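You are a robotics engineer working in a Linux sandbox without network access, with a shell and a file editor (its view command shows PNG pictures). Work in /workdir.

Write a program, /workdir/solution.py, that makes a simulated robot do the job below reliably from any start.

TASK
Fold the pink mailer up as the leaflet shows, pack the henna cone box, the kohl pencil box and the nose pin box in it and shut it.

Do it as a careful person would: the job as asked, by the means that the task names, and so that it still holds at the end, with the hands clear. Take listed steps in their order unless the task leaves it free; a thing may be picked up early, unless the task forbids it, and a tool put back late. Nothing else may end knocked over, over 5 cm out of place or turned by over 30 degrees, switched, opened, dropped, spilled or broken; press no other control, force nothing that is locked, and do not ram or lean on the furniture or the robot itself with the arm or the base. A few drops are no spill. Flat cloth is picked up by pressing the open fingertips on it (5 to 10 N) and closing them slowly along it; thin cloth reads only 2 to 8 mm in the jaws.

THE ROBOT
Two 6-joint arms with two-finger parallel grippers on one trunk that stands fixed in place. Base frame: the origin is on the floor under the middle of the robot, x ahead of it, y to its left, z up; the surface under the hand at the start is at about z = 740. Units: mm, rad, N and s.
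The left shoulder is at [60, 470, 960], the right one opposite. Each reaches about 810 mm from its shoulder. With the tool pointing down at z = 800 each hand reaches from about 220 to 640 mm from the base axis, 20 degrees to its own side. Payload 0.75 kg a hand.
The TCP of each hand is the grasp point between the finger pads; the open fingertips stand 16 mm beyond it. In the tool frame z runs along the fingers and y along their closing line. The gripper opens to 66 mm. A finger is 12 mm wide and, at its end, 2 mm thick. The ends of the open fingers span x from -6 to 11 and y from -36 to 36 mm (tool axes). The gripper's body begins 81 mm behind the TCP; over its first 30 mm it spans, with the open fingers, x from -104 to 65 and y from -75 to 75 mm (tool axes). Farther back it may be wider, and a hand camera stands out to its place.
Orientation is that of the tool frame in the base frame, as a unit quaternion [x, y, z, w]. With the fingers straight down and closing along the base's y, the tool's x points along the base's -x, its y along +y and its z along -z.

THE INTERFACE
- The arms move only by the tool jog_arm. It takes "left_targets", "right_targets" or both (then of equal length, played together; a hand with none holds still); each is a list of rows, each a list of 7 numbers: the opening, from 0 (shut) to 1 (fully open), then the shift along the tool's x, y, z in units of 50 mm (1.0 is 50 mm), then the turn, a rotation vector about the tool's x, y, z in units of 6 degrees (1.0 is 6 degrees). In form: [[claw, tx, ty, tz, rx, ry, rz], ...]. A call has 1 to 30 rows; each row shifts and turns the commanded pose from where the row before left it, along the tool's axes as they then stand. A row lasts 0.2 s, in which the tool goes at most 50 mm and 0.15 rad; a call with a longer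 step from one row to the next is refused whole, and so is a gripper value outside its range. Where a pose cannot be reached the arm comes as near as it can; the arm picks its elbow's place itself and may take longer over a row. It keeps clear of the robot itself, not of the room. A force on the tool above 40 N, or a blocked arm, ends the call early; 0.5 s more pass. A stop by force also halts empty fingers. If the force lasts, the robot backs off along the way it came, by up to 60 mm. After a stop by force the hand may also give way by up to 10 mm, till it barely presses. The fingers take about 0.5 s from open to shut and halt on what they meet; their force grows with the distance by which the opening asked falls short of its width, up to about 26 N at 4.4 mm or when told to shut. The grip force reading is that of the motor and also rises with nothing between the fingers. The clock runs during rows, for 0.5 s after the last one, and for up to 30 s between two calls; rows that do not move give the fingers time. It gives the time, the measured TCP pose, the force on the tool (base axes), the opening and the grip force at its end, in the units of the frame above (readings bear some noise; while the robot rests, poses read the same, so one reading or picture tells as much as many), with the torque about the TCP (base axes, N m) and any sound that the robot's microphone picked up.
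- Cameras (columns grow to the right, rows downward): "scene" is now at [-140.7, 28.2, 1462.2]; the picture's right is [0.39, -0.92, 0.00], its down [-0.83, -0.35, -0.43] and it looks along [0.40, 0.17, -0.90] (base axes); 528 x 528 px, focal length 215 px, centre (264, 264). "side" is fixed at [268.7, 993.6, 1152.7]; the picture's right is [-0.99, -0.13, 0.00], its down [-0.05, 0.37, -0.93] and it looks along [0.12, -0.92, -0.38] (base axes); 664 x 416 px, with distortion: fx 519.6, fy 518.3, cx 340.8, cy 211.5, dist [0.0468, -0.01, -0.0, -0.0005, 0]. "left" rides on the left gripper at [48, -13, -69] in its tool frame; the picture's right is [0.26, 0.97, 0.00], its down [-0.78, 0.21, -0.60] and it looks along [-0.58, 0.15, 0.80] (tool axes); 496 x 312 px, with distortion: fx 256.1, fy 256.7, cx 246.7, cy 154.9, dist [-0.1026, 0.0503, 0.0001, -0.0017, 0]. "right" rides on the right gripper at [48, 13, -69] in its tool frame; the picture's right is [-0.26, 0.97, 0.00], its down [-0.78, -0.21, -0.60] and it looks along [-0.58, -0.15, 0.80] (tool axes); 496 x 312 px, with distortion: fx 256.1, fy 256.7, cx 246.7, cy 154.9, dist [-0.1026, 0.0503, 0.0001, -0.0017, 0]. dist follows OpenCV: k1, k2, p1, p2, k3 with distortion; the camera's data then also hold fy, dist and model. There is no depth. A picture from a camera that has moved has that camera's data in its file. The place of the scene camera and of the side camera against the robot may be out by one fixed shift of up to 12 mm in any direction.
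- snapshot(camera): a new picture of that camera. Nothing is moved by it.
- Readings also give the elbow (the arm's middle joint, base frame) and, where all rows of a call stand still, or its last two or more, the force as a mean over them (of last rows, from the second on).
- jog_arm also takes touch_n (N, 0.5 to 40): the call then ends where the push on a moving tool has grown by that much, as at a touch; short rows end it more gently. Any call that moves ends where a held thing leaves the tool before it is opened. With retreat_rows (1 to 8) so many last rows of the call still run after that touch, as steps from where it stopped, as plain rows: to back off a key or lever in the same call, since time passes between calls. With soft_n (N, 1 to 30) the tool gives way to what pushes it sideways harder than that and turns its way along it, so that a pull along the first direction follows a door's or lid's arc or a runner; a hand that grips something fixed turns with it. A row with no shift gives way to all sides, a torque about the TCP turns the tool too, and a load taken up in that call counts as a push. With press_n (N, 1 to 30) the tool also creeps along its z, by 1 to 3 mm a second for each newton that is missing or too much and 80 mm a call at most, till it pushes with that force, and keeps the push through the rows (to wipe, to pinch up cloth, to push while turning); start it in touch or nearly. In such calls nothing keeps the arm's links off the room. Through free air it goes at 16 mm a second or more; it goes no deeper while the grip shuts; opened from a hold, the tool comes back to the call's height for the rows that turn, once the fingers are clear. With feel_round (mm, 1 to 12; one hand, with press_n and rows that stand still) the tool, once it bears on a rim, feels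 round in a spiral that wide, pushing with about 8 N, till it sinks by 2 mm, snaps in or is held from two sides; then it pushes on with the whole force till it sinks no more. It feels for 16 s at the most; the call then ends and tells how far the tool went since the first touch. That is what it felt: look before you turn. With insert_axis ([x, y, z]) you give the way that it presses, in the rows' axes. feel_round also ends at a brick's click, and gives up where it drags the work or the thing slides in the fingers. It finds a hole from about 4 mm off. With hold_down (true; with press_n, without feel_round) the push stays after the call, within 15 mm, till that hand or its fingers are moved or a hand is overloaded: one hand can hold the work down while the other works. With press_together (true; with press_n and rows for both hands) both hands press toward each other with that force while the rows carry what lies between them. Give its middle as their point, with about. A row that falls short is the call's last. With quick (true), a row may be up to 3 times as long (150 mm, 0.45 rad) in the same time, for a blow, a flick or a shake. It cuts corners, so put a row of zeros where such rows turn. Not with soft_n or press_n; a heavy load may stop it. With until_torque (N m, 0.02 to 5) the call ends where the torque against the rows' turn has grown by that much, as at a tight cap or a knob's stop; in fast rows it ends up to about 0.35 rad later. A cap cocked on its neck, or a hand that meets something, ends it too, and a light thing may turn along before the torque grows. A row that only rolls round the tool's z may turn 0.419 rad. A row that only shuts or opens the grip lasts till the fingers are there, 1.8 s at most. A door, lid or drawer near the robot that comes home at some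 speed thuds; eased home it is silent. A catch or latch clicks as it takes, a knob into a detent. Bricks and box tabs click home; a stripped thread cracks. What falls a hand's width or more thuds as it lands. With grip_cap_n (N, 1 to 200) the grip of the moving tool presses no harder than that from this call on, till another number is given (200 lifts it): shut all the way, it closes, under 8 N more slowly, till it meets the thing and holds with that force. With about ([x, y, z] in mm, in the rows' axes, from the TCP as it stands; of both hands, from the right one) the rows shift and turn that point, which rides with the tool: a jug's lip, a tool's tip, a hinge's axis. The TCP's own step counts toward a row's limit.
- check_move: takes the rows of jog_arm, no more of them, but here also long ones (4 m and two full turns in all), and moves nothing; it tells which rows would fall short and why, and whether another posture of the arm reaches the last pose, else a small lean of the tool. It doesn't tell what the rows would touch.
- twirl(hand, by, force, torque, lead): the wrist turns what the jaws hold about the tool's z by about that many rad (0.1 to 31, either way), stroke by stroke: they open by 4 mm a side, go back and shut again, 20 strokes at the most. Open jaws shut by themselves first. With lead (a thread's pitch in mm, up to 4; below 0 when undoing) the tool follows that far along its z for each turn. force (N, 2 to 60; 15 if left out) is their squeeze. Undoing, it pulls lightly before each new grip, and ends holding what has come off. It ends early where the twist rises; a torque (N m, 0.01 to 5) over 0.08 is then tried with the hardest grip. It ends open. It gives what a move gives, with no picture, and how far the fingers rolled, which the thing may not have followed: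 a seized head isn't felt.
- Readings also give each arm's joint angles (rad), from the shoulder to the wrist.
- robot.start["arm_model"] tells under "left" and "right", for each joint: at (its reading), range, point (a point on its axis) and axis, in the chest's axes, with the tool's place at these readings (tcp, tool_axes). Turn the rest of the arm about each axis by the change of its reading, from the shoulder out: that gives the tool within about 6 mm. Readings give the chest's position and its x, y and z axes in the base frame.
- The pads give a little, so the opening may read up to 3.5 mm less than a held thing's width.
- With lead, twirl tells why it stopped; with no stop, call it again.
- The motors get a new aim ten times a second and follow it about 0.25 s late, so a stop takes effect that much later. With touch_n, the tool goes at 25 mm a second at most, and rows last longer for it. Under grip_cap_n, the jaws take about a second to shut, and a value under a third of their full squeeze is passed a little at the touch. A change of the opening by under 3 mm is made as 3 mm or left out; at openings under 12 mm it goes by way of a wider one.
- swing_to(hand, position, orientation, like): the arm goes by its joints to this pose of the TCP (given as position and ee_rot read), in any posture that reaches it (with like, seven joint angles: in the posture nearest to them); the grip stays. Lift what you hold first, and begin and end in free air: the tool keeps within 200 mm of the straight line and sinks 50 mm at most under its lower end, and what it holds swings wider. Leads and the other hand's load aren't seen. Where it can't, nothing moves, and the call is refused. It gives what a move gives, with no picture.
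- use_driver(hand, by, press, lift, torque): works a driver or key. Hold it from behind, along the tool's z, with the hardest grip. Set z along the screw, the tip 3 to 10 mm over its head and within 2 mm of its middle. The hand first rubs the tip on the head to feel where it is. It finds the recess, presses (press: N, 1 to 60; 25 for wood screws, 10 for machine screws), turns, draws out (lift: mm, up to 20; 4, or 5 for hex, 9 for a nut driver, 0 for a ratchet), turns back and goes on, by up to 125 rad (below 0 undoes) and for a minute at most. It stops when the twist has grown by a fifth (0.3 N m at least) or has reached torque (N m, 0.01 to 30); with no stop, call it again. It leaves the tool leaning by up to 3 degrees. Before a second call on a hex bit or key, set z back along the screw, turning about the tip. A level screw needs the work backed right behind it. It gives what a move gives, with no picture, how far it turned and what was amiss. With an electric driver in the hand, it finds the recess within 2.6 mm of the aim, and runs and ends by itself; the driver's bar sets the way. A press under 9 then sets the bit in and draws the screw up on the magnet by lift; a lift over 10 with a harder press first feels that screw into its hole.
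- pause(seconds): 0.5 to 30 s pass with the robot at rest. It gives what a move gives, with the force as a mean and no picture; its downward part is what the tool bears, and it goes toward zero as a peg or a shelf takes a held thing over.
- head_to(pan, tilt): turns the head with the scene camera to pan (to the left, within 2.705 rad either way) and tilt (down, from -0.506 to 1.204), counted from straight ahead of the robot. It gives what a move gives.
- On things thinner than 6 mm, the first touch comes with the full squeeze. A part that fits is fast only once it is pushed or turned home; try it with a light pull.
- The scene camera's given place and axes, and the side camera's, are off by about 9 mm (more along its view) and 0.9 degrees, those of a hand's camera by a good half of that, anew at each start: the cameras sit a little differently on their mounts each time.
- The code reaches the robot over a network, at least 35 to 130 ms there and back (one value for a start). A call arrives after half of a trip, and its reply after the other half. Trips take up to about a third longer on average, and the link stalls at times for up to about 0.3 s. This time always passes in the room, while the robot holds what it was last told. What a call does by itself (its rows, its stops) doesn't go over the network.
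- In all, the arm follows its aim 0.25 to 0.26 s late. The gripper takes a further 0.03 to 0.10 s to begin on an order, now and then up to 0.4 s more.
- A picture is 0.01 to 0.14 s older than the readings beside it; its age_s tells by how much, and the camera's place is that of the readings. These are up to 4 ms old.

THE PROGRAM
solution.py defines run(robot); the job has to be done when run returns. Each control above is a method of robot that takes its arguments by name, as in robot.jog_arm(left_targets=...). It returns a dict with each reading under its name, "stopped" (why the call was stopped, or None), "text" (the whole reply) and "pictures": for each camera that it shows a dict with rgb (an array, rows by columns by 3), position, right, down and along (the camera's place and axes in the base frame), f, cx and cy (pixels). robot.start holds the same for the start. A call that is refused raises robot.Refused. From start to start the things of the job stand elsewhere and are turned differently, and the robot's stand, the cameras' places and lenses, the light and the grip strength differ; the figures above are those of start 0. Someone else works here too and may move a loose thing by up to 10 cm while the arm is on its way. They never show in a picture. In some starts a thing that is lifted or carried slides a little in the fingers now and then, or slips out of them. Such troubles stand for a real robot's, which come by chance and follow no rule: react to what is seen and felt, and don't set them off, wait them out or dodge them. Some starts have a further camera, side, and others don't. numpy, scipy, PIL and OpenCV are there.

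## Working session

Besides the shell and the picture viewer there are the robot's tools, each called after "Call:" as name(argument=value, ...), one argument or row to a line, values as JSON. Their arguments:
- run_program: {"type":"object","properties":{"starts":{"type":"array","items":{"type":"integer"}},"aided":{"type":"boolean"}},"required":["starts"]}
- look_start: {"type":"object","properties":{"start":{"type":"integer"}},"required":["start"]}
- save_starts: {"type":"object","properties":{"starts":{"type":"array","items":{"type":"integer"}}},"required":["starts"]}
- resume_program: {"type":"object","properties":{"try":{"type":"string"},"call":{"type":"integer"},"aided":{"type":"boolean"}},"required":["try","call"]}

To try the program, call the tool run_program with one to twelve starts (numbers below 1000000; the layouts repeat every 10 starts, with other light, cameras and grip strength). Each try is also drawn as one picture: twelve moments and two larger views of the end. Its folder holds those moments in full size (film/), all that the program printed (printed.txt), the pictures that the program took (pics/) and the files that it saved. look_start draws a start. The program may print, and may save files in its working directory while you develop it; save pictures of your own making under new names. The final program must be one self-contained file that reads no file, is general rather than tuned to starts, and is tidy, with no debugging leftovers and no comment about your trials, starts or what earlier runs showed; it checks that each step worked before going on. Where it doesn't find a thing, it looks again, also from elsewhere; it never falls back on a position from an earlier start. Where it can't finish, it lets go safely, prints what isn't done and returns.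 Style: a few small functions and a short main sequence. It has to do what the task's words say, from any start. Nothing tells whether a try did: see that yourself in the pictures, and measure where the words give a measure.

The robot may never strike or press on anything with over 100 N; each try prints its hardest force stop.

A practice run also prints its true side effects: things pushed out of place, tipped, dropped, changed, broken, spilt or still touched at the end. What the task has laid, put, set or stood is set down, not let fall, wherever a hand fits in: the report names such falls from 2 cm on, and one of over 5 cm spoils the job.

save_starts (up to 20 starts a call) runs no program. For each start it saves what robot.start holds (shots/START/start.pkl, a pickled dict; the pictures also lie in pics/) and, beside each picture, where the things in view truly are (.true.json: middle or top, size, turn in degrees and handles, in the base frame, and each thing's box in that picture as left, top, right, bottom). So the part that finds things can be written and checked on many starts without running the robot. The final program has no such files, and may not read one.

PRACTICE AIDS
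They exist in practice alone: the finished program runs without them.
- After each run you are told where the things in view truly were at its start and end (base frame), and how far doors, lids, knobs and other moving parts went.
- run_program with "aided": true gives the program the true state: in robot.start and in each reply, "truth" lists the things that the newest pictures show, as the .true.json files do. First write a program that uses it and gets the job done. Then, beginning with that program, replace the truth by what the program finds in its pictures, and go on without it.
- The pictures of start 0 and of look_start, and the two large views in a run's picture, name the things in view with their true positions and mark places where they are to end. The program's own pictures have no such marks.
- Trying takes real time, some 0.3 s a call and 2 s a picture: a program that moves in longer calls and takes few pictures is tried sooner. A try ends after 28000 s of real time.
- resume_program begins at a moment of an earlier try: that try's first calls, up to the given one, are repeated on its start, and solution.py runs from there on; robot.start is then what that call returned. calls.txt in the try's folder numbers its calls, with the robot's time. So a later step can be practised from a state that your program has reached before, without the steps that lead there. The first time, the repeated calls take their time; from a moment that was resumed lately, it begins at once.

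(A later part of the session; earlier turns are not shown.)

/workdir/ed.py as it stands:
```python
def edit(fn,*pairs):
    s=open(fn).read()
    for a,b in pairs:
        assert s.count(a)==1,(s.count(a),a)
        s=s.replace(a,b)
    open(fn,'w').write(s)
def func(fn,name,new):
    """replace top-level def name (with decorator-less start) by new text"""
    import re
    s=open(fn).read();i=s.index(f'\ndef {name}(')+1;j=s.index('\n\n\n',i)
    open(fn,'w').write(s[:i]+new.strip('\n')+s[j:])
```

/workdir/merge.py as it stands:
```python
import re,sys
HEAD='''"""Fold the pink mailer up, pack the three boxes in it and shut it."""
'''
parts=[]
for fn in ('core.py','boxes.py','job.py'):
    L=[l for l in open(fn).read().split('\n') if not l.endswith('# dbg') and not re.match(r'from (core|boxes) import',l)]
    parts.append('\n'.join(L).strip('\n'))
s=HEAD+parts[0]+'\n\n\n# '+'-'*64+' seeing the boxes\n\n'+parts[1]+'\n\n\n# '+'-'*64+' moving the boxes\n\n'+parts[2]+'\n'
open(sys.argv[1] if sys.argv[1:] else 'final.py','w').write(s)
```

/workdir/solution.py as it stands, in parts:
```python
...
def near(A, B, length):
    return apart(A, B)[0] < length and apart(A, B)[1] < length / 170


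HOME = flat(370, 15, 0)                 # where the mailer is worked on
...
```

```bash
cd /workdir && python merge.py /tmp/cand.py && diff sol_094.py /tmp/cand.py
```

```text
883,885c883,886
<     """Whether the hand keeps off the edge of the plate on which the arms stand."""
<     x, _, z = carry(tip, HAND_CORNERS).T
<     return np.hypot(np.maximum(x - 168, 0), np.maximum(z - 835, 0)).min() > 22
---
>     """Whether the hand keeps off the feet of the arms and the edge of the plate on which they stand."""
>     x, y, z = carry(tip, HAND_CORNERS).T
>     from_feet, from_plate = np.hypot(x - 60, np.abs(y) - 470), np.hypot(np.maximum(x - 168, 0), np.maximum(z - 835, 0))
>     return np.all((from_plate > 22) & ((from_feet > 135) | (z > 930)))
955a957
>     spare = 24 if apart(box, rig.base)[0] > 70 else 12      # the mailer's walls leave the fingers little room
959,960c961,962
<         rig.grip({arm: min(JAW, abs(grasp[:3, 1]) @ size + 24)}, rows=2)
<         rig.move({arm: [tip]}, pace=6)
---
>         rig.grip({arm: min(JAW, abs(grasp[:3, 1]) @ size + spare)}, rows=2)
>         rig.move({arm: [tip]}, pace=6, loaded=True)
972c974
<     rig.move({arm: [tip]}, pace=4, free=False)
---
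>     rig.move({arm: [tip]}, pace=4, free=False, loaded=True)
975c977
<     rig.move({arm: [above(tip, 100)]}, pace=12)
---
>     rig.move({arm: [above(tip, 100)]}, pace=12, loaded=True)
1209c1211
< def sideways(arm, v, w):
---
> def sideways(arm, v, w, tilt=71):
1211c1213
<     return posed((0, v * arm.side, w), 71, 90 * arm.side)
---
>     return posed((0, v * arm.side, w), tilt, 90 * arm.side)
1219c1221,1222
<         return {arm: base @ sideways(arm, v, 52 + height) for arm in rig.arms}
---
>         tilt = np.interp(np.dot(apart(base, HOME), (1, 340)), (45, 65), (71, 45))   # steeper hands reach more places
>         return {arm: base @ sideways(arm, v, 52 + height, tilt) for arm in rig.arms}
1226c1229,1230
<     for base, v, pace in ((rig.base, 122, 15), (rig.base, 97, 4), (HOME, 97, 4)):
---
>     held = 97 if near(rig.base, HOME, 25) else 91       # a light touch turns it, a firmer one carries it along
>     for base, v, pace in ((rig.base, 122, 15), (rig.base, held, 4), (HOME, held, 4)):
1575a1580,1587
> def rock(rig, arm):
>     """Ease the pinched side wall up and down, so that it slips between the fingers, till its tabs click."""
>     for _ in range(3):
>         if not rig.clicked:
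>             rig.bear(arm, (3, 0, 16))
>             rig.bear(arm, (0, 0, -14))
> 
> 
1593a1606
>         rock(rig, other)
1602c1615
<     for most in (35, 42, 42):
---
>     for most in (35, 35, 42):
```

```bash
cd /workdir && sed -n 1,470p job.py
```

```text
from boxes import *


def lean(degrees, towards):
    """The way the fingers point when the hand leans by so much towards that compass direction."""
    return -turn((0, 0, 1), towards) @ turn((0, 1, 0), degrees)[:, 2]


def posed(p, tilt, towards, roll=0):
    """The hand leaning by tilt towards a compass direction; unrolled, its camera is on its lower side."""
    R = turn((0, 0, 1), towards) @ turn((0, 1, 0), tilt) @ np.diag([1, -1, -1]) @ turn((0, 0, 1), roll)
    return frame(R, p)


def clear_of_body(tip):
    """Whether the hand keeps off the feet of the arms and the edge of the plate on which they stand."""
    x, y, z = carry(tip, HAND_CORNERS).T
    from_feet, from_plate = np.hypot(x - 60, np.abs(y) - 470), np.hypot(np.maximum(x - 168, 0), np.maximum(z - 835, 0))
    return np.all((from_plate > 22) & ((from_feet > 135) | (z > 930)))


def within_reach(arm, tip, rise=100):
    q = arm.solve(above(tip, rise), arm.zero, anew=True) if clear_of_body(tip) else None
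    return q is not None and abs(q[5]) < 2.6 and q[4] > 0.25 and arm.solve(tip, q) is not None


def facing(arm, place):
    """A level frame at this place, with its x towards the arm's shoulder."""
    x, y, z = place[:3, 3]
    return flat(x, y, np.degrees(np.arctan2(arm.pivots[1][1] - y, arm.pivots[1][0] - x)), z)


def look_at(rig, arm, place):
    """A close picture of this place, or None if it is too far."""
    for tilt in (0, 10, -10, 20, -20, -30, -40, 30):
        tip = facing(arm, place) @ posed((0, 0, 0), tilt, 0) @ frame(p=(50, 0, -170))
        if within_reach(arm, tip, 0):
            rig.grip({arm: JAW}, rows=1, grip_cap_n=200)
            park(rig, rig.other(arm))
            rig.swing({arm: tip})
            return rig.look(arm)


def guesses(rig, name):
    """Places where the box may be, each with an arm to look there: where it was left, then where it shows."""
    if name in rig.places:
        yield rig.places[name]
    for x, y in ((0, 0), (-30, 220), (110, -110)):
        rig.swing({arm: frame(p=(x, y * arm.side, 0)) @ parked(arm) for arm in rig.arms})
        found = [fit for arm in (None, *rig.arms) for fit in spot_box(rig.look(arm), name, TABLE, 30)]
        for _, place in sorted(found, key=lambda fit: fit[0]):
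            yield rig.left if place[1, 3] > 0 else rig.right, place


def find_box(rig, name):
    """The arm that is over the box, and the box's frame."""
    for arm, place in guesses(rig, name):
        for _ in range(3):
            picture = look_at(rig, arm, place)
            found = spot_box(picture, name, place[2, 3], 5.5) if picture else []
            if not found:
                break
            before, place = place, found[0][1]
            if apart(before, place)[0] < 30:
                rig.places[name] = arm, place
                rig.box(name, place)  # dbg
                return arm, place
    raise Failed(f'the {name} is not to be found')


def grasps(size, most):
    """Fingertip frames for taking a box across its width, in its own frame, the most upright first."""
    leans = itertools.product(range(-most, most + 1, 12), (0, -7, 7) if most > 36 else (0,))
    for along, across in sorted(leans, key=lambda t: abs(t[0]) + 4 * abs(t[1])):
        for yaw in (0, 180) + (90, 270) * (most > 36 and size[0] < JAW - 8):
            R = turn((0, 0, 1), yaw) @ turn((1, 0, 0), across) @ turn((0, 1, 0), along) @ hand((0, 0, 0))[:3, :3]
            yield frame(R, (4 * R[0, 2], 4 * R[1, 2], 5.5 + abs(along) / 20 + abs(across) / 3))


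def plan_shift(arm, size, box, places, most=48):
    """A grasp on the box and the first of the places to which it can take it."""
    for grasp in grasps(size, most):
        for place in places if within_reach(arm, box @ grasp) else ():
            if within_reach(arm, place @ grasp):
                return grasp, place


def take(rig, arm, name, box, grasp):
    """Lift the box; tells whether it is in the hand."""
    tip, size = box @ grasp, BOXES[name][0]
    spare = 24 if apart(box, rig.base)[0] > 70 else 12      # the mailer's walls leave the fingers little room
    rig.swing({arm: above(tip, 100)})
    rig.move({arm: [above(tip, 28)]}, pace=20, exact=True)
    if lies_at(rig.look(arm), name, box):
        rig.grip({arm: min(JAW, abs(grasp[:3, 1]) @ size + spare)}, rows=2)
        rig.move({arm: [tip]}, pace=6, loaded=True)
        rig.grip({arm: 0}, rows=3, grip_cap_n=7)
        rig.carrying = arm.gap > 10
        print('grip', arm.gap, grasp[:3, 2])  # dbg
    rig.move({arm: [above(tip, 100)]}, pace=15)
    rig.carrying = rig.carrying and arm.gap > 10
    return rig.carrying


def set_down(rig, arm, tip):
    if arm.gap < 10:
        raise Stopped('the box has slipped from the fingers')
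    rig.move({arm: [above(tip, 10)]}, pace=10, exact=True)
    rig.move({arm: [tip]}, pace=4, free=False, loaded=True)
    rig.carrying = False
    rig.grip({arm: min(JAW, arm.gap + 9)}, rows=3, grip_cap_n=200)
    rig.move({arm: [above(tip, 100)]}, pace=12, loaded=True)


def withdraw(rig, arm):
    """After a move that was cut short: lower what the hand holds till it touches, let go and rise."""
    if rig.carrying and arm.gap > arm.opening + 10:
        down = arm.tip()[2, :3] * (TABLE - arm.tip()[2, 3]) / 30
        rig.jog({arm: [[0, *down / 50, 0, 0, 0]] * 30}, touch_n=8)
        rig.recover()
    opening, rig.carrying = min(JAW, arm.gap + 12) if rig.carrying else JAW, False
    rig.grip({arm: opening}, rows=3, grip_cap_n=200)
    rig.move({arm: [above(arm.tip(), max(10, TABLE + 120 - arm.tip()[2, 3]))]}, pace=10, free=False)


@contextlib.contextmanager
def guarded(rig, arm):
    """Take a move that is cut short as a try that has failed."""
    try:
        yield
    except Stopped as stop:
        print(f'The {arm.name} hand lets go to try again: {stop}')
        print('STOP', traceback.format_exc(limit=4).replace('\n', ' ')[-420:])  # dbg
        withdraw(rig, arm)


def room(name, box, blank):
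    """How far the box is from being in the way of the blank and of the hands that fold it."""
    hull = cv2.convexHull(np.float32(np.vstack([panel[3] for panel in PANELS.values()])))
    points = carry(box, np.r_[corners(BOXES[name][0])[::2], [(0, 0, 0)]])
    gaps = [-cv2.pointPolygonTest(hull, p[:2], True) - 25 * t for t in np.linspace(0, 1, 5)
            for p in carry(np.linalg.inv(between(blank, HOME, t)), points)]
    return min(*gaps, abs(box[1, 3] - HOME[1, 3]) - 240)


def free_places(rig, arm, name, box):
    """Places on bare table and out of the mailer's way, on the arm's side; the nearest to the box first."""
    size, picture, found = BOXES[name][0], rig.pictures[0], []
    area = list(itertools.product(np.linspace(-0.5, 0.5, 15), np.linspace(-0.5, 0.5, 9), [0])) * np.add(size, 50)
    bare = np.float32((picture.hsv[..., 1] < 0.25) & (picture.hsv[..., 2] > 0.5))
    places = [flat(x, y * arm.side, yaw) for x in range(270, 560, 15) for y in range(265, 540, 15) for yaw in (0, 90)]
    for place in sorted(places, key=lambda place: apart(place, box)[0]):
        if np.all(sample(bare, picture.pixels(carry(place, area))) > 0.5) and room(name, place, rig.base) > 30:
            found += [place, place @ flat(0, 0, 180, 0)]
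    return found[:60]


def rake(rig, arm, name, box):
    """Draw a box that is too far to be gripped towards the shoulder, with the fingertips behind it or else on it."""
    size, place = BOXES[name][0], facing(arm, box)
    depth = np.abs(place[:3, 0] @ box[:3, :3]) @ size / 2
    for (x, w), tilt in itertools.product(((-depth - 16, 9), (0, size[2] - 4)), range(16, 66, 4)):
        first, last = (place @ posed((x + pull, 0, w), tilt, 0) for pull in (0, 64))
        if within_reach(arm, first, 40):
            rig.grip({arm: 26}, rows=1)
            rig.swing({arm: above(first, 40)})
            rig.move({arm: [first, last, above(last, 60)]}, pace=8, free=False)
            rig.places[name] = arm, last @ np.linalg.inv(first) @ box
            return
    raise Failed(f'the {name} is out of reach')


def put_aside(rig, arm, name, box):
    plan = plan_shift(arm, BOXES[name][0], box, free_places(rig, arm, name, box))
    if plan is None:
        return rake(rig, arm, name, box)
    grasp, place = plan
    if take(rig, arm, name, box, grasp):
        rig.swing({arm: above(place @ grasp, 100)})
        rig.places[name] = arm, place
        set_down(rig, arm, place @ grasp)


def clear_way(rig):
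    """Put aside the boxes that lie on the blank or on its way to the place of work."""
    for name in BOXES:
        for _ in range(8):
            park(rig)
            blank = locate(rig)
            arm, box = find_box(rig, name)
            if room(name, box, blank) > 12:
                break
            with guarded(rig, arm):
                put_aside(rig, arm, name, box)
        else:
            raise Failed(f'the {name} is in the way')


def put_in(rig, arm, name, box, grasp, inside):
    if take(rig, arm, name, box, grasp):
        over = above(inside @ grasp, 100 - inside[2, 3])
        rig.swing({arm: rig.base @ frame(p=(-25, 235 * arm.side, 0)) @ over})
        rig.move({arm: [rig.base @ frame(p=(-10, 0, 0)) @ over]}, pace=20)
        rig.places[name] = arm, locate(rig) @ inside
        rig.move({arm: [above(rig.base @ over, -25)]}, pace=10, exact=True)
        set_down(rig, arm, rig.base @ inside @ grasp)


def pack_box(rig, name, level, most):
    """Lay the box along the middle of the mailer at this level, with the hand leaning by most degrees or less."""
    size = BOXES[name][0]
    for _ in range(8):
        park(rig)
        mailer = locate(rig)
        arm, box = find_box(rig, name)
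        if np.all(np.abs(carry(np.linalg.inv(mailer) @ box, corners(size))[:, :2]) < (46, 80)):
            return
        plan = plan_shift(arm, size, box, [mailer @ flat(0, 0, yaw, level) for yaw in (90, 270)], most)
        with guarded(rig, arm):
            if plan is None:
                put_aside(rig, arm, name, box)
            else:
                put_in(rig, arm, name, box, plan[0], np.linalg.inv(mailer) @ plan[1])
    raise Failed(f'the {name} is not in the mailer')


def pack(rig):
    level = CARD
    for name, most in zip(BOXES, (12, 24, 36)):
        pack_box(rig, name, level, most)
        level += BOXES[name][0][2]
    park(rig)


# ---------------------------------------------------------------- holding the mailer

def approach(rig, arm, spot, height):
    """Bring the hand over this spot of the mailer, wherever that lies by then; gives the spot's frame."""
    for _ in range(4):
        before = rig.base
        rig.swing({arm: above(before @ spot, height)})
        if near(before, locate(rig), 12):
            return rig.base @ spot
    raise Failed('the mailer does not lie still')


def slide(rig, spots, force):
    """Take the mailer to the place of work under fingertips that press on these spots."""
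    rig.move({arm: [arm.pressing(between(rig.base, HOME, t) @ spot, (0, 0, -force)) for t in np.linspace(0, 1, 10)]
              for arm, spot in spots.items()}, pace=8, free=False)
    for _ in range(2):
        lack = {arm: (HOME @ spot - arm.tip())[:3, 3] * (1, 1, 0) for arm, spot in spots.items()}
        rig.move({arm: [frame(p=lack[arm]) @ arm.tip(arm.goal)] for arm in spots}, pace=4, free=False)
    rig.base = HOME


def drag_spot(arm, blank):
    """A spot on this arm's side of the blank, well away from the slits in which a fingertip could catch."""
    for tilt, u in itertools.product((15, 30, 42), (25, 88, -25, 180, -88)):
        spot = posed((u, 122 * arm.side, 6), tilt, 100 * arm.side)
        way = [above(between(blank, HOME, t) @ spot, -25) for t in (0, 0.3, 0.6, 1)]
        if way[0][0, 3] > 295 and all(within_reach(arm, tip, 85) for tip in way):
            return spot
    raise Failed('the mailer is out of reach')


def drag(rig, blank):
    """Slide the flat blank to the place of work with both hands."""
    spots = {arm: drag_spot(arm, blank) for arm in rig.arms}
    rig.grip({arm: 0 for arm in spots}, rows=1)
    rig.swing({arm: above(blank @ spot, 60) for arm, spot in spots.items()})
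    rig.move({arm: [above(blank @ spot, 6)] for arm, spot in spots.items()}, exact=True)
    if near(blank, locate(rig), 15):
        rig.move({arm: [arm.pressing(rig.base @ spot, (0, 0, -10))] for arm, spot in spots.items()}, pace=3, free=False)
        slide(rig, spots, 10)
        blank = HOME
    for height, pace in ((12, 5), (60, 30)):
        rig.move({arm: [above(blank @ spot, height)] for arm, spot in spots.items()}, pace, free=False)
    rig.grip({arm: JAW for arm in spots}, rows=1)


def lay_out(rig):
    """Clear the blank, draw it to the place of work and calibrate there once more."""
    for _ in range(9):
        if not (rig.places and all(room(name, box, rig.base) > 0 for name, (_, box) in rig.places.items())):
            clear_way(rig)
        elif not near(rig.base, HOME, 9):
            drag(rig, rig.base)
        elif len(rig.surveys) == 1:
            survey(rig)
        else:
            return
        park(rig)
        locate(rig)
    raise Failed('the mailer could not be drawn to the place of work')


def press_down(rig, arm, force, inward=0):
    tip = above(arm.pinned, 4)
    rig.move({arm: [tip, arm.pressing(tip, (0, -inward * arm.side, -force))]}, pace=3, free=False)


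def pin(rig, arm, spot, force=24, height=110):
    """Hold the mailer down with the open fingertips on this spot."""
    rig.grip({arm: JAW}, rows=1, grip_cap_n=200)
    for _ in range(4):
        arm.pinned = tip = approach(rig, arm, spot, height)
        rig.move({arm: [above(tip, 10)]}, exact=True)
        press_down(rig, arm, force)
        if near(tip, locate(rig) @ spot, 15):
            if near(rig.base, HOME, 30):
                return
            slide(rig, {arm: above(spot, 4)}, 12)
            arm.pinned = HOME @ spot
        unpin(rig, arm)
    raise Failed('the mailer cannot be held down')


def unpin(rig, arm, height=110):
    rig.move({arm: [above(arm.pinned, 14)]}, pace=5, free=False)
    rig.move({arm: [above(arm.pinned, height)]})


def astride(s, v, w, tilt=0, gap=0, u=0, back=0):
    """The hand across a side wall, its inner fingertip v from the middle at the height w.

    It leans outwards by tilt and towards the robot by back; a gap below 0 places the outer fingertip."""
    tip = hand((u, s * v, w), lean(tilt, 90 * s)) @ frame(turn((0, -1, 0), back))
    return tip @ frame(p=(0, s * gap / 2, 0))


@contextlib.contextmanager
def hold_side(rig, arm):
    """Pinch a finished side wall and press it down on the table."""
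    rig.grip({arm: 34}, rows=1, grip_cap_n=200)
    tip = approach(rig, arm, astride(arm.side, 95, 36, u=-11, back=30), 70)
    rig.move({arm: [above(tip, 40), tip]}, pace=12)
    rig.grip({arm: 0}, rows=3)
    if arm.gap < 4:
        raise Failed('a side wall is not between the fingers')
    rig.bear(arm, (0, 0, -14))
    yield
    let_go(rig, arm)
    park(rig)


def sideways(arm, v, w, tilt=71):
    """The open hand pointing at its side wall, with the fingertips level."""
    return posed((0, v * arm.side, w), tilt, 90 * arm.side)


def square_up(rig):
    """Take the folded mailer between the fingertips of both hands, and set it straight at the place of work.

    Its frame is then known by the right hand's touch."""
    def both(base, v, height=0):
        tilt = np.interp(np.dot(apart(base, HOME), (1, 340)), (45, 65), (71, 45))   # steeper hands reach more places
        return {arm: base @ sideways(arm, v, 52 + height, tilt) for arm in rig.arms}
    rig.grip({arm: JAW for arm in rig.arms}, rows=1, grip_cap_n=200)
    for _ in range(4):
        before = rig.base
        rig.swing(both(before, 122, 60))
        if near(before, locate(rig), 12):
            break
    held = 97 if near(rig.base, HOME, 25) else 91       # a light touch turns it, a firmer one carries it along
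    for base, v, pace in ((rig.base, 122, 15), (rig.base, held, 4), (HOME, held, 4)):
        rig.move({arm: [tip] for arm, tip in both(base, v).items()}, pace, free=False)
    rig.move({rig.left: [both(HOME, 125)[rig.left]]}, pace=4, free=False)
    felt = rig.right.tip() @ np.linalg.inv(sideways(rig.right, 101.3, 0))
    rig.move({arm: [both(HOME, 125, height)[arm] for height in (0, 60)] for arm in rig.arms}, pace=15, free=False)
    park(rig)
    seen = locate(rig)
    rig.base = flat(seen[0, 3], felt[1, 3], heading(seen))
    print('felt', felt[:2, 3], round(heading(felt), 1), 'seen', seen[:2, 3], round(heading(seen), 1))  # dbg


@contextlib.contextmanager
def hold_top(rig, arm):
    """Press on the narrow top of a side wall, clear of the way of the wing."""
    aim = 92.5
    for _ in range(10):
        square_up(rig)
        arm.pinned = rig.base @ sideways(arm, aim, 69)
        rig.swing({arm: rig.base @ sideways(arm, 125, 110)})
        rig.move({arm: [above(arm.pinned, 25), above(arm.pinned, 7)]}, pace=8, exact=True)
        press_down(rig, arm, 26, inward=2)
        _, v, w = np.abs(carry(np.linalg.inv(rig.base), arm.tip()[:3, 3]))
        print('top', aim, carry(np.linalg.inv(rig.base), arm.tip()[:3, 3]), arm.force)  # dbg
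        if abs(v - 93.5) < 2.3 and w > 60:
            break
        aim += np.clip(0.5 * (93.5 - v), -1.5, 1.5)
        leave_top(rig, arm)
    else:
        raise Failed('the mailer cannot be held down')
    yield
    print('top', carry(np.linalg.inv(rig.base), arm.tip()[:3, 3]), arm.force)  # dbg
    leave_top(rig, arm)


def leave_top(rig, arm):
    rig.move({arm: [above(arm.tip(), 14), rig.base @ sideways(arm, 125, 100)]}, pace=6, free=False)
    park(rig)


def let_go(rig, arm, height=70):
    rig.move({arm: [arm.tip()]}, pace=6, free=False)
    rig.grip({arm: 30}, rows=3, grip_cap_n=200)
    rig.move({arm: [above(arm.tip(), height)]}, pace=10)


# ---------------------------------------------------------------- front wall and ears

def stands(rig, wanted, slack=20):
    """Look whether the hinges stand at about the wanted angles."""
    before = dict(rig.angles)
    rig.angles.update(wanted)
    locate(rig, before)
    found = {hinge: measure(rig, hinge) for hinge in wanted}
    amiss = {hinge: angle for hinge, angle in found.items() if abs(angle - wanted[hinge]) > slack}
    rig.angles.update(amiss)
    return not amiss


def achieve(rig, step, arm, wanted, slack=20, hold=None):
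    """Do the step with this arm, while the other may hold the mailer, till the hinges stand at the wanted angles."""
    for _ in range(3):
        allowed = 5
        with hold(rig, rig.other(arm)) if hold else contextlib.nullcontext(), guarded(rig, arm):
            step(rig, arm)
            allowed = slack
        if stands(rig, wanted, allowed):
            return
    raise Failed(f"the {arm.name} hand could not {step.__name__.replace('_', ' ')}")


def set_crease(rig):
    """Card springs back less after it has been held bent for a while."""
    rig.robot.pause(seconds=4)
    rig.peek('over')  # dbg


def by_finger(tip, side, gap=JAW):
    """The hand's frame that puts the finger on that side where the tip frame has the middle."""
    return tip @ frame(p=(0, -np.sign(tip[:3, 1] @ side) * gap / 2, 0))


def crease(u, v, towards):
    """A frame on a crease, with its y pointing out along the panel in that compass direction."""
    return flat(u, v, towards - 90, 0)


def polar(r, degrees, behind=0):
    """A place in a crease's frame, r along the raised panel and so far behind its middle."""
    return carry(frame(turn((1, 0, 0), degrees), (0, 0, CARD / 2)), (0, r, -behind))


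def upright(p, camera, tilt=5.5, gap=JAW):
    """The hand astride a crease, leaning outwards by tilt, with its outer fingertip at p."""
    return by_finger(hand(p, lean(tilt, 90), (camera, 0, 0)), (0, 1, 0), gap)


def path(keys, steps):
    """Rows of numbers, with so many more filled in between each and the next."""
    keys = np.array(keys, float)
    return [a + (b - a) * k / steps for a, b in zip(keys, keys[1:]) for k in range(steps)] + [keys[-1]]


def hover(rig, arm, M, r, camera):
    """Open the hand and bring it over the free edge of the panel that reaches r from the crease M."""
    rig.grip({arm: JAW}, rows=2, grip_cap_n=200)
```

```bash
cd /workdir && sed -n 470,945p job.py
```

```text
    rig.grip({arm: JAW}, rows=2, grip_cap_n=200)
    rig.swing({arm: M @ upright((0, r + 5, 75), camera)})


def lift_edge(rig, arm, M, r, camera, squeeze, last):
    """Press one finger's pad against the edge of a lying panel and raise it; tells if it is still there."""
    def at(v, w):
        return M @ upright((0, v, w), camera)
    hover(rig, arm, M, r, camera)
    rig.move({arm: [at(r + 5, 9)]})
    for w in range(0, -7, -1):
        rig.move({arm: [at(r + 5, w)]}, pace=2, free=False)
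        if arm.force[2] > 4.5:
            break
    rig.grip({arm: 0}, rows=3, grip_cap_n=squeeze)
    rig.move({arm: [at(r + 5, 2)]}, pace=1.5, free=False)
    gaps = [arm.gap]  # dbg
    for a in range(9, last + 1, 9):
        way = [at(*polar(r, a + k)[1:] + (16 - 2 * squeeze, 0.5)) for k in (-6, -3, 0)]
        rig.move({arm: way}, pace=1.5 + a / 30, free=False)
        gaps.append(arm.gap)  # dbg
        if arm.gap < 6:
            break
    rig.grip({arm: 0}, rows=3)
    print('lift', w, *[round(g) for g in gaps], arm.gap)  # dbg
    return arm.gap > 1.2


def kink(rig, arm, place, r, camera, last=27):
    """Bend a flat panel a little, so that its edge stays clear of the table; tells whether it came up."""
    lifted = any(lift_edge(rig, arm, locate(rig) @ place, r, camera, squeeze, last) and arm.gap > 2
                 for squeeze in (5, 6.5, 5.5))
    if lifted:
        set_crease(rig)
    hover(rig, arm, rig.base @ place, r, camera)
    return lifted


def stand_up(rig, arm, place, r, camera, held):
    """Stand up the kinked panel at this crease of the blank; it stays between the fingers, at the angles in held."""
    rig.angles.update({hinge: min(angle, 8) for hinge, angle in held.items()})
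    for squeeze in (5.5, 7, 6, 8, 5, 7):
        M = locate(rig) @ place
        if lift_edge(rig, arm, M, r, camera, squeeze, 54):
            w = min(arm.tip(arm.goal)[2, 3] - TABLE, r - 10)
            rig.move({arm: [M @ upright((0, -6, w), camera, gap=0)]}, pace=6, free=False)
        if arm.gap > 1.2:
            rig.grip({arm: 16}, rows=1)
            rig.move({arm: [M @ upright((0, 6, 0.65 * r), camera, gap=16)]}, pace=5, free=False)
            rig.grip({arm: 0}, rows=2)
            if arm.gap > 0.5:
                rig.angles.update(held)
                return locate(rig) @ place
        hover(rig, arm, M, r, camera)
    raise Failed('a panel could not be lifted')


def fold_over(rig, arm, M, r, camera, last, tilt=5.5):
    """Push the panel that stands between the fingers over to the last angle, and let it spring back."""
    def at(a, r=r):
        return M @ upright(polar(r, a, 2), camera, np.interp(a, (90, 145), (5.5, tilt)), 28)
    way = [at(a) for a in (*range(90, last - 5, 15), last)]
    rig.move({arm: [(way[0], 28)]}, pace=5, free=False)
    rig.push(arm, way[1:], settle=1)
    set_crease(rig)
    rig.move({arm: way[-2::-1] + [at(70), at(60, r + 35), above(at(60, r + 35), 30)]}, pace=12, free=False)


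def kink_front(rig):
    """Kink the front wall. Where it is too stiff to come up by its lying edge, an ear gives a better hold."""
    left, right = rig.arms
    for _ in range(4):
        pin(rig, right, posed((50, -30, 3), 40, -80, 180), 25, 90)
        if kink(rig, left, crease(-56.5, 20, 180), 63.1, -1):
            return
        park(rig, left)
        unpin(rig, right, 40)
        pin(rig, right, posed((-5, 60, 3), 38, -80, 180), 25, 90)
        if kink(rig, left, crease(-78, 94.9, 90), 52.8, -1, 18):
            kink(rig, left, crease(-56.5, 111, 180), 60.2, -1)
        unpin(rig, right, 40)
    raise Failed('the front wall cannot be lifted')


def fold_front(rig, arm):
    M = stand_up(rig, arm, crease(-56.5, 20, 180), 63.1, -1, {'front': 80, ('front ear', 1): -3, ('front ear', -1): -3})
    fold_over(rig, arm, M, 43, -1, 146)


def fold_front_ear(rig, arm):
    s = arm.side

    def behind(a):
        p = carry(folded(('front ear', s), {'front': 84, ('front ear', s): a}), (-70.5, s * 136.9, -0.5))
        return rig.base @ posed(p, 45, np.interp(a, (-10, 70), (100, 70)) * s, -90 * s)
    start = frame(p=(-8, 0, 0)) @ behind(-35)
    rig.grip({arm: 0}, rows=1)
    rig.swing({arm: above(start, 100)})
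    rig.move({arm: [start, behind(-35)]})
    rig.move({arm: [behind(a) for a in range(-15, 80, 15)]}, pace=10, free=False)
    rig.push(arm, [behind(a) for a in (90, 105, 120, 130, 136, 140)])
    set_crease(rig)
    rig.move({arm: [behind(a) for a in (120, 100, 80, 60)] + [above(behind(50), 90)]}, pace=12, free=False)


def fold_back_ear(rig, arm):
    s = arm.side
    edge = crease(84, 94.9 * s, 90 * s), 52.8, -s
    kink(rig, arm, *edge)
    fold_over(rig, arm, stand_up(rig, arm, *edge, {('back ear', s): 84}), 40, -s, 154, 20)


def fold_front_and_ears(rig):
    kink_front(rig)
    achieve(rig, fold_front, rig.left, {'front': 83})
    unpin(rig, rig.right, 20)
    for arm in rig.arms:
        s, other = arm.side, rig.other(arm)
        pin(rig, other, posed((50, -45 * s, 3), 25, -60 * s, 180))
        achieve(rig, fold_front_ear, arm, {('front ear', s): 84}, 60)
        achieve(rig, fold_back_ear, arm, {('back ear', s): 87})
        park(rig, arm)
        unpin(rig, other)
    park(rig)


# ---------------------------------------------------------------- back wall and side walls

def straighten_front(rig, arm):
    def at(a):
        return rig.base @ posed(carry(folded('front', {'front': a}), (-104.5, 60, -1)), 25, 180)
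    rig.grip({arm: 0}, rows=1)
    rig.swing({arm: above(at(60), 80)})
    rig.move({arm: [at(60)]})
    rig.push(arm, [at(a) for a in (75, 85, 93)], pace=5, settle=1)
    set_crease(rig)
    rig.move({arm: [at(65), above(at(60), 80)]}, pace=8, free=False)


def behind_side(rig, arm, outer, inner, tilt, x=42, gap=28):
    """The hand with its outer finger behind a side wall's free end, x from its crease, at these angles."""
    s = arm.side
    angles = {('outer', s): outer, ('top', s): inner / 2, ('inner', s): inner / 2}
    _, v, w = carry(folded(('inner', s), angles), (0, s * (168 + x), -1))
    return rig.base @ astride(s, s * v, w, tilt, -gap)


def raise_side(rig, arm):
    """Take a side wall by its free end, lying or already bent up, and draw it upright."""
    s, outer = arm.side, rig.angles.get(('outer', arm.side), 0)

    def held(a):
        return rig.base @ astride(s, 98.3 + 66 * np.cos(np.radians(a)), 30 + 61 * np.sin(np.radians(a)))
    if outer < 15:
        stand_up(rig, arm, crease(0, 164.5 * s, 90 * s), 65.7, -s, {('outer', s): 5, ('top', s): 18, ('inner', s): 68})
        rig.grip({arm: 16}, rows=2)
        rig.move({arm: [held(0)]}, pace=5, free=False)
    else:
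        inner = rig.fitted['top', s] + rig.fitted['inner', s]
        far, close = (behind_side(rig, arm, outer, inner, np.clip(90 - outer - inner, 0, 55), x, 0) for x in (110, 20))
        rig.grip({arm: JAW}, rows=1, grip_cap_n=200)
        rig.swing({arm: far})
        rig.move({arm: [close]}, pace=12, free=False)
    rig.grip({arm: 0}, rows=3, grip_cap_n=12)
    rig.push(arm, [held(a) for a in np.linspace(min(outer + 15, 90), 90, 6)], pace=6)
    rig.grip({arm: 14}, rows=2)


def crease_side(rig, arm):
    """Raise a side wall, and bend it inwards at all its creases."""
    def at(*key):
        return behind_side(rig, arm, *key)
    raise_side(rig, arm)
    rig.move({arm: [(at(90, 5, 3, 28), 28)]}, pace=4, free=False)
    rig.push(arm, [at(90, *k) for k in ((20, 10, 32), (40, 20, 37), (60, 30), (82, 40), (105, 30), (125, 20))], pace=6)
    set_crease(rig)
    rig.move({arm: [at(85, 110, 25), at(70, 95, 30), at(55, 80, 30), at(45, 70, 30)]}, pace=8, free=False)
    rig.move({arm: [above(arm.tip(arm.goal), 50)]})
    rig.angles['top', arm.side] = 7


def take_back_ear(rig):
    """Grip the right back ear, as a handle for the back wall; gives the hand's frame for each angle of that wall."""
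    arm = rig.right
    for _ in range(3):
        def at(a, base=rig.base):
            p = carry(folded('back', {'back': a}), (101, -94.9, 34))
            return base @ posed(p, np.interp(a, (66, 100), (3, 43)), 180, 180)
        rig.grip({arm: 40}, rows=1, grip_cap_n=200)
        rig.swing({arm: above(at(0), 70)})
        rig.move({arm: [at(0)]}, pace=15)
        rig.grip({arm: 0}, rows=3, grip_cap_n=12)
        if arm.gap > 0.5:
            return at
        let_go(rig, arm)
        locate(rig)
    raise Failed('the back ear is not between the fingers')


def raise_back(rig):
    """Raise the back wall by its ear; the right hand keeps it up and holds the mailer down."""
    left, right = rig.arms
    pin(rig, left, posed((6, 25, 3), 15, 180, 180), height=120)
    at = take_back_ear(rig)
    rig.push(right, [at(a) for a in (10, 20, 30, 40, 50, 60, 66, 66)], pace=6, stride=3)
    rig.grip({right: 0}, rows=3, grip_cap_n=200)
    rig.move({right: [right.pressing(at(66), (0, 0, -14))]}, pace=3, free=False)
    unpin(rig, left, 75)
    rig.move({left: [frame(p=(0, 25, 140)) @ left.pinned]})
    park(rig, left)
    for angles in ((75, 83), (92,), (100,)):
        rig.move({right: [right.pressing(at(a), (0, 0, -14)) for a in angles]}, pace=5, free=False)
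    rig.angles['lid'] = -1
    if not stands(rig, {'back': 88}):
        raise Failed('the back wall is not up')


def close_side(rig, arm):
    """Roll a side wall in over the ears, and keep it pinched."""
    s, rig.clicked = arm.side, False
    keys = path([(147, 84, 212, 10), (111, 93, 174, 14), (70, 87, 131, 21), (58, 77, 104, 24), (57, 68, 100, 18),
                 (59, 52, 100, 8), (65, 39, 100, 2), (75, 33, 100, 0), (89, 31, 100, 0)], 2)

    def at(inner, w, outer, tilt):
        gap = min(JAW, (outer - inner) / np.cos(np.radians(tilt)))
        return rig.base @ astride(s, inner, w, tilt, gap, -11, 30), gap
    for _ in range(3):
        with guarded(rig, arm):
            rig.grip({arm: JAW}, rows=1, grip_cap_n=200)
            rig.swing({arm: above(at(*keys[0])[0], 45)})
            rig.move({arm: [at(*keys[0])]})
            rig.push(arm, [at(*key) for key in keys[1:]], pace=5, stride=1)
            rig.grip({arm: 0})
            rig.peek('closed')  # dbg
            if not 5 < arm.gap < 18:
                raise Stopped('the side wall is caught')
            return rig.angles.update({('outer', s): 90, ('top', s): 55, ('inner', s): 123,
                                      ('front ear', s): 90, ('back ear', s): 90})
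        locate(rig)
    raise Failed(f'the {arm.name} side wall does not close')


def bend_lid_back(rig, arm):
    """Crease the lid backwards, out of the hands' way."""
    def at(a):
        p = carry(folded('lid', {'back': 90, 'lid': -a}), (211.6, -45, CARD + 2))
        return rig.base @ posed(p, np.interp(a, (0, 80), (44, 25)), np.interp(a, (0, 80), (-165, -135)))
    rig.grip({arm: 0}, rows=1)
    rig.swing({arm: frame(p=(-15, 0, 0)) @ at(-12)})
    rig.move({arm: [at(a) for a in range(-10, 101, 10)]}, pace=12, free=False)
    set_crease(rig)
    rig.move({arm: [at(a) for a in range(90, 29, -10)]}, pace=15, free=False)


def rock(rig, arm):
    """Ease the pinched side wall up and down, so that it slips between the fingers, till its tabs click."""
    for _ in range(3):
        if not rig.clicked:
            rig.bear(arm, (3, 0, 16))
            rig.bear(arm, (0, 0, -14))


def press_top(rig, arm, most=35):
    """Press on the top of the side wall that the other hand pinches, with the flank of the shut fingers."""
    other, s = rig.other(arm), -arm.side
    rig.grip({arm: 0}, rows=1, grip_cap_n=200)
    rig.bear(other, (0, 0, -18))
    wall = carry(np.linalg.inv(rig.base), other.tip()[:3, 3])[1]

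    def at(beyond, w):
        return rig.base @ posed((15, wall + s * beyond, w), 68, -90 * s, -96 * s)
    rig.swing({arm: at(-75, 150)})
    rig.move({arm: [at(-35, 88), at(11, 80)]}, pace=10, exact=True)
    rig.move({arm: [at(11, 68)]}, pace=3, free=False)
    rig.grip({other: 0}, rows=2, grip_cap_n=10)
    with contextlib.suppress(Stopped):
        for force in (20, 28, 34, 39, 43, 47, 50, 53, 56):
            rig.bear(arm, force * np.array([0.13, 0.22 * s, -1]))
            if arm.force[2] > (31 if rig.clicked else most) or s * (arm.tip() - other.tip())[1, 3] < 4:
                break
        rock(rig, other)
        rig.move({arm: [at(11, 72)]}, pace=3, free=False)
    rig.peek(f'press{force} {rig.clicked}'); print('presser', *[carry(np.linalg.inv(rig.base), a.tip()[:3, 3]) for a in (arm, other)], round(wall, 1))  # dbg
    rig.move({arm: [at(11, 84)]}, pace=3, free=False)
    rig.move({arm: [at(-75, 150)]}, pace=15)
    rig.grip({other: 0}, rows=2, grip_cap_n=200)


def latch_side(rig, arm):
    """Have the other hand press the side wall that this one pinches, till its tabs click into the base."""
    for most in (35, 35, 42):
        press_top(rig, rig.other(arm), most)
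        rig.angles.update({('top', arm.side): 87, ('inner', arm.side): 93, 'front': 88})
        locate(rig)
        if rig.clicked:
            return
    raise Failed(f'the tabs of the {arm.name} side wall do not click')


def fold_walls(rig):
    left, right = rig.arms
    pin(rig, right, posed((40, -40, 3), 25, -60, 180))
    achieve(rig, crease_side, left, {('outer', 1): 48, ('inner', 1): 65}, 13)
    achieve(rig, straighten_front, left, {'front': 84})
    park(rig, left)
    unpin(rig, right)
    park(rig)
    rig.mark('prep')  # dbg
    raise_back(rig)
    close_side(rig, left)
    let_go(rig, right)
    locate(rig)
    achieve(rig, bend_lid_back, right, {'lid': -51})
    latch_side(rig, left)
    rig.mark('left')  # dbg
    achieve(rig, crease_side, right, {('outer', -1): 46, ('inner', -1): 61}, 13)
    close_side(rig, right)
    let_go(rig, left)
    park(rig, left)
    locate(rig)
    latch_side(rig, right)
    let_go(rig, right)
    park(rig)
    for arm in rig.arms:
        with hold_side(rig, arm):
            press_top(rig, rig.other(arm))
    if not stands(rig, {('outer', 1): 90, ('outer', -1): 90, 'back': 90, 'front': 90}):
        raise Failed('the walls have sprung open')


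# ---------------------------------------------------------------- the lid

def fold_wing(rig, arm):
    """Turn a wing of the lid up between loose fingers, then squeeze it over from the side."""
    s = arm.side
    lid = locate(rig) @ folded('lid', rig.fitted)

    def around(a, r=14):
        out = polar(1, a) - polar(0, a)
        return lid @ crease(176, 86.9 * s, 90 * s) @ hand(polar(r, a), -out - (skew * s, 0, 0), (-s, 0, 0))

    def across(y, z, tilt, gap):
        tip = by_finger(hand((0, y, z), lean(90 - tilt, 90), (-s, 0, 0)), (0, 0, 1), gap)
        return lid @ crease(186, 86.9 * s, 90 * s) @ tip, gap
    for skew in (0.6, 0.5, 0.4, 0.3, 0.2, 0.1, 0):
        if all(within_reach(arm, frame(p=(6, 0, 0)) @ around(a), 0) for a in (0, 105)):
            break
    rig.grip({arm: 44}, rows=1, grip_cap_n=200)
    rig.swing({arm: above(around(0, 80), 70)})
    if rig.fitted['wing', s] < 30:
        rig.move({arm: [around(0, 80), around(0)]}, pace=15)
        rig.grip({arm: 8}, rows=3)
        rig.move({arm: [around(a) for a in range(15, 106, 15)]}, pace=8, free=False)
        rig.robot.pause(seconds=2)
        rig.move({arm: [(around(a), 22) for a in (90, 70, 50)] + [around(50, 75)]}, pace=12, free=False)
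    rig.move({arm: [(around(15, 90), 46), across(75, 25, 8, 46)]})
    for key in ((30, 25, 6, 46), (14, 33, 3, 48), (0, 37, 0, 48), (-16, 36, 0, 42), (-34, 33, 0, 35), (-56, 25, 0, 25)):
        rig.move({arm: [across(*key)]}, pace=6, free=False)
    set_crease(rig)
    rig.move({arm: [across(-56, 63.5, 0, JAW)]}, pace=6, free=False)
    rig.move({arm: [across(39, 63.5, 0, JAW), above(across(39, 63.5, 0, JAW)[0], 80)]}, pace=15)


def fold_wings(rig):
    for arm in rig.arms:
        square_up(rig)
        rig.angles['lid'] = -46
        achieve(rig, fold_wing, arm, {('wing', arm.side): 89}, 12, hold_side)


def behind_lid(rig, a):
    """The shut left hand behind the lid's edge, with the lid at the angle a."""
    p = carry(folded('lid', {'back': 90, 'lid': a}), (207.6, 62, np.interp(a, (0, 70), (-10, -4))))
    return rig.base @ posed(p, np.interp(a, (-20, 70), (78, 45)), 90)


def raise_lid(rig, arm):
    first = behind_lid(rig, min(-64, rig.fitted['lid'] - 14))
    rig.grip({arm: 0}, rows=1)
    rig.swing({arm: above(first, 60) @ frame(p=(0, 0, -70))})
    rig.move({arm: [first @ frame(p=(0, 0, -60)), first]}, pace=20)
    rig.move({arm: [behind_lid(rig, a) for a in (*range(-50, 1, 10), 5)]}, pace=10, free=False)
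    rig.move({arm: [behind_lid(rig, -15), frame(p=(0, 60, 40)) @ behind_lid(rig, -15)]}, pace=15, free=False)


def crease_flap(rig, arm):
    """Bend the tuck flap between loose fingers, which reach over its free edge."""
    def around(lid, flap, skew=16, r=8, v=-15):
        tip = hand((229.2 + r, v, CARD / 2), turn((0, 0, 1), skew) @ (-1, 0, 0), (0, 1, 0))
        return rig.base @ folded('flap', {'back': 90, 'lid': lid, 'flap': flap}) @ tip

    def over_edge(r):
        return frame(around(0, 0, 42)[:3, :3], around(rig.fitted['lid'], rig.fitted['flap'], 0, r, 20)[:3, 3])
    keys = [around(*key) for key in path([(-8, 0, 35), (-12, 25, 22), (-20, 55, 16), (-32, 88, 16), (-45, 122, 16)], 2)]
    rig.grip({arm: JAW}, rows=1)
    rig.swing({arm: over_edge(81)})
    rig.move({arm: [over_edge(38), around(-8, 0, 35, 38), keys[0]]}, pace=12, free=False)
    rig.grip({arm: 7}, rows=3)
    rig.push(arm, keys[1:], pace=8, stride=1)
    set_crease(rig)
    rig.move({arm: [around(-22, 102), around(0, 82), (around(0, 68), 28)]}, pace=10, free=False)
    rig.move({arm: [around(0, 68, r=68)]}, pace=12, free=False)
    rig.move({arm: [frame(p=(0, 130, 0)) @ around(0, 68, r=68)]})


def lower_lid(rig, arm):
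    """Crease the lid forwards, so that it rests half shut."""
    first = behind_lid(rig, -36)
    rig.grip({arm: 0}, rows=1)
    rig.swing({arm: first @ frame(p=(0, 0, -75))})
    rig.move({arm: [first]}, pace=20)
    rig.move({arm: [behind_lid(rig, a) for a in range(-30, 61, 10)]}, pace=10, free=False)
    rig.push(arm, [behind_lid(rig, a) for a in (66, 72)], pace=5, stride=1, settle=1)
    set_crease(rig)
    rig.move({arm: [behind_lid(rig, a) for a in range(60, 9, -10)]}, pace=15, free=False)
    rig.move({arm: [above(arm.tip(arm.goal), 25)]})


def tuck_flap(rig, arm):
    """With one finger on the lid, bend the flap under with the other, lead it behind the front wall and press."""
    def at(lid, flap=0):
        angles = {'back': 90, 'lid': lid, 'flap': flap}
        rear = carry(folded('lid', angles), (196.2, -25, -0.5))
        front = carry(folded('flap', angles), (262.2, -25, 0)) if flap else rear - (61, 0, 12)
        tip = hand((rear + front) / 2, np.cross((0, 1, 0), rear - front), (0, 1, 0)) @ frame(turn((0, -1, 0), 22))
        return rig.base @ tip @ frame(p=(0, 0, -1)), np.linalg.norm(rear - front)
    keys = [at(*key) for key in path([(37, 62), (42, 80), (45, 96), (46, 110), (54, 111), (62, 111), (71, 108)], 2)]
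    rig.grip({arm: keys[0][1]}, rows=1)
    rig.swing({arm: above(keys[0][0], 55)})
    rig.move({arm: keys[:1]}, pace=10)
    for k in range(1, len(keys), 4): rig.push(arm, keys[k:k + 4], pace=4, stride=1); rig.peek(f'flap{k}', names='lid flap')  # dbg
    keys = keys[:1]  # dbg
    rig.push(arm, keys[1:] + [at(a) for a in (72, 80, 86, 90, 92)], pace=4, stride=1)
    rig.bear(arm, (0, 0, -18))
    if arm.tip()[2, 3] > at(84)[0][2, 3]:
        raise Stopped('the lid does not go home')
    set_crease(rig)
    rig.move({arm: [at(80)]}, pace=5, free=False)
    rig.move({arm: [above(at(80)[0], 70)]})


def shut(rig):
    for step, wanted, slack in ((raise_lid, {'lid': -16}, 20), (crease_flap, {'flap': 66}, 25),
                                (lower_lid, {'lid': 33}, 20), (tuck_flap, {'lid': SHUT, 'flap': 90}, 12)):
        achieve(rig, step, rig.left, wanted, slack, hold_top)
        rig.mark(step.__name__)  # dbg
    rig.robot.pause(seconds=3)
    if not stands(rig, {'lid': SHUT}, 12):
        raise Failed('the lid does not stay shut')


# ---------------------------------------------------------------- the job

STAGES = {'finding the mailer': get_ready,
          'laying it out': lay_out,
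          'folding the front wall and the ears': fold_front_and_ears,
          'folding the back and side walls': fold_walls,
          'folding the wings': fold_wings,
          'packing the boxes': pack,
          'shutting the lid': shut}


def run(robot):
    rig = Rig(robot)
    for k, stage in enumerate(STAGES.values()):
        try:
            stage(rig)
            rig.mark(stage.__name__)  # dbg
        except (Failed, robot.Refused) as trouble:
            print(f"Stopped: {trouble}. Not done: {', '.join(list(STAGES)[k:])}.")
            print(traceback.format_exc()[-900:]); rig.peek('failed')  # dbg
            for arm in rig.arms:
                with contextlib.suppress(Failed, robot.Refused):
                    withdraw(rig, arm)
            return
    print('The mailer is folded, packed and shut.')
```

```bash
cd /workdir && python - <<'E'
from ed import edit
edit('job.py',
("""    held = 97 if near(rig.base, HOME, 25) else 91       # a light touch turns it, a firmer one carries it along
    for base, v, pace in ((rig.base, 122, 15), (rig.base, held, 4), (HOME, held, 4)):""",
"""    for base, v, pace in ((rig.base, 122, 15), (rig.base, 97, 4), (HOME, 97, 4)):"""),
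("and set it straight at the place of work.","and set it straight in front of the robot."))
E
python merge.py solution.py && cp solution.py sol_101.py && awk 'length>120' solution.py; grep -n -i "dbg\|truth\|peek\|traceback" solution.py; python -m pyflakes solution.py 2>&1 | head; python -c "import solution"; cat dry.py | head -40; diff sol_094.py solution.py | wc -l
```

```text
python3.13: No module named pyflakes
from clear import *
import job,types,sys,copy
class Fake(Rig):
    def __init__(s,base):
        Rig.__init__(s,types.SimpleNamespace(start=_st_,pause=lambda **k:0));s.base=base;s.log=[]
        for a in s.arms: a.goal=a.q=a.command=a.solve(parked(a),a.zero,anew=1)
        s.fitted={**BOX,'flap':0,'lid':-55,('wing',1):0,('wing',-1):0}
    def step(s,rows,goals,pace=48):
        for a,q in goals.items(): a.goal=q;rows.setdefault(a,[]).append(0)
        s.log.append([(a.goal,a.opening) for a in s.arms])
    def play(s,rows,**k):
        s.clicked=True
        for a in s.arms: a.q=a.goal;a.gap=max(a.opening,8);a.force=np.array([0,0,36.])
    def peek(s,*a,**k): pass
    mark=peek
import clear;_st_=clear._st
job.locate=lambda rig,*o:rig.base;job.stands=lambda *a:True;job.print=lambda *a:0
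def held(h,side):
    def f(r):
        with h(r,r.arms[side]): pass
    return f
def wing(k,lid):
    def f(r): r.fitted['lid']=lid;fold_wing(r,r.arms[k])
    return f
S={'kink':kink_front,'pinF':lambda r:pin(r,r.right,posed((50,-30,3),40,-80,180),26,90),'front':lambda r:fold_front(r,r.left),
 'pinR':lambda r:pin(r,r.right,posed((50,-45,3),25,-60,180)),'pinL':lambda r:pin(r,r.left,posed((50,45,3),25,60,180)),
 'straighten':lambda r:straighten_front(r,r.left),'raise_back':raise_back,'bend':lambda r:bend_lid_back(r,r.right),'square':square_up}
for k,n in enumerate('LR'):
    for f in (fold_front_ear,fold_back_ear,crease_side): S[f.__name__+n]=lambda r,f=f,k=k:f(r,r.arms[k])
    S['close+latch'+n]=lambda r,k=k:(close_side(r,r.arms[k]),latch_side(r,r.arms[k]))
    for lid in (-60,-44): S[f'wing{n}{lid}']=wing(k,lid)
for f in (raise_lid,crease_flap,lower_lid,tuck_flap): S[f.__name__]=lambda r,f=f:f(r,r.left)
def ok(f,d):
    try: r=Fake(HOME@flat(*d,0));f(r);return r
    except Failed as e: return None
if __name__=='__main__':
    for n,f in S.items():
        if sys.argv[1:] and not any(a in n for a in sys.argv[1:]): continue
        bad=[]
        for sx,sy,sw in itertools.product((-1,1),repeat=3):
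57
```

```bash
cd /workdir && grep -n "loaded" core.py && sed -n '/    def move/,/    def push/p' core.py
```

```text
330:    def move(self, ways, pace=30, free=True, exact=False, loaded=False):
335:        for arm in () if loaded else ways:
352:            return self.move(rest, pace, False, exact, loaded)
376:            self.move({arm: part}, pace, free=False, loaded=True)
    def move(self, ways, pace=30, free=True, exact=False, loaded=False):
        """Take the arms through their lists of fingertip frames together, by pace mm a row.

        A frame may come paired with the opening that the fingers take on the way to it."""
        before = {arm: dict(vars(arm)) for arm in ways}
        for arm in () if loaded else ways:
            arm.load = np.zeros(6)
        try:
            rows, ends = self.plan(ways, pace)
        except Failed:
            for arm in ways:
                vars(arm).update(before[arm])
            raise
        goals = {arm: arm.goal for arm in ways}
        try:
            self.play(rows)
        except Slipped as slip:
            print('slip', slip.row)  # dbg
            if self.carrying:
                raise
            done = min(int(np.searchsorted(ends, slip.row)), len(ends) - 1)
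            rest = {arm: way[min(done, len(way) - 1):] for arm, way in ways.items()}
            return self.move(rest, pace, False, exact, loaded)
        for arm in ways if free else ():
            arm.learn()
        for _ in range(2 if exact else 0):
            off = [arm for arm in ways if apart(arm.tip(), arm.tip(goals[arm]))[0] > 1.2]
            for arm in off:
                arm.trim()
            if off:
                self.settle({arm: goals[arm] for arm in off})

    def settle(self, goals, pace=48):
        """Command the arms anew to joint angles close by."""
        rows = {}
        self.step(rows, goals, pace)
        try:
            self.play(rows)
        except Slipped:
            if self.carrying:
                raise
            self.settle(goals, pace)

    def push(self, arm, way, pace=8, stride=2, settle=0):
```

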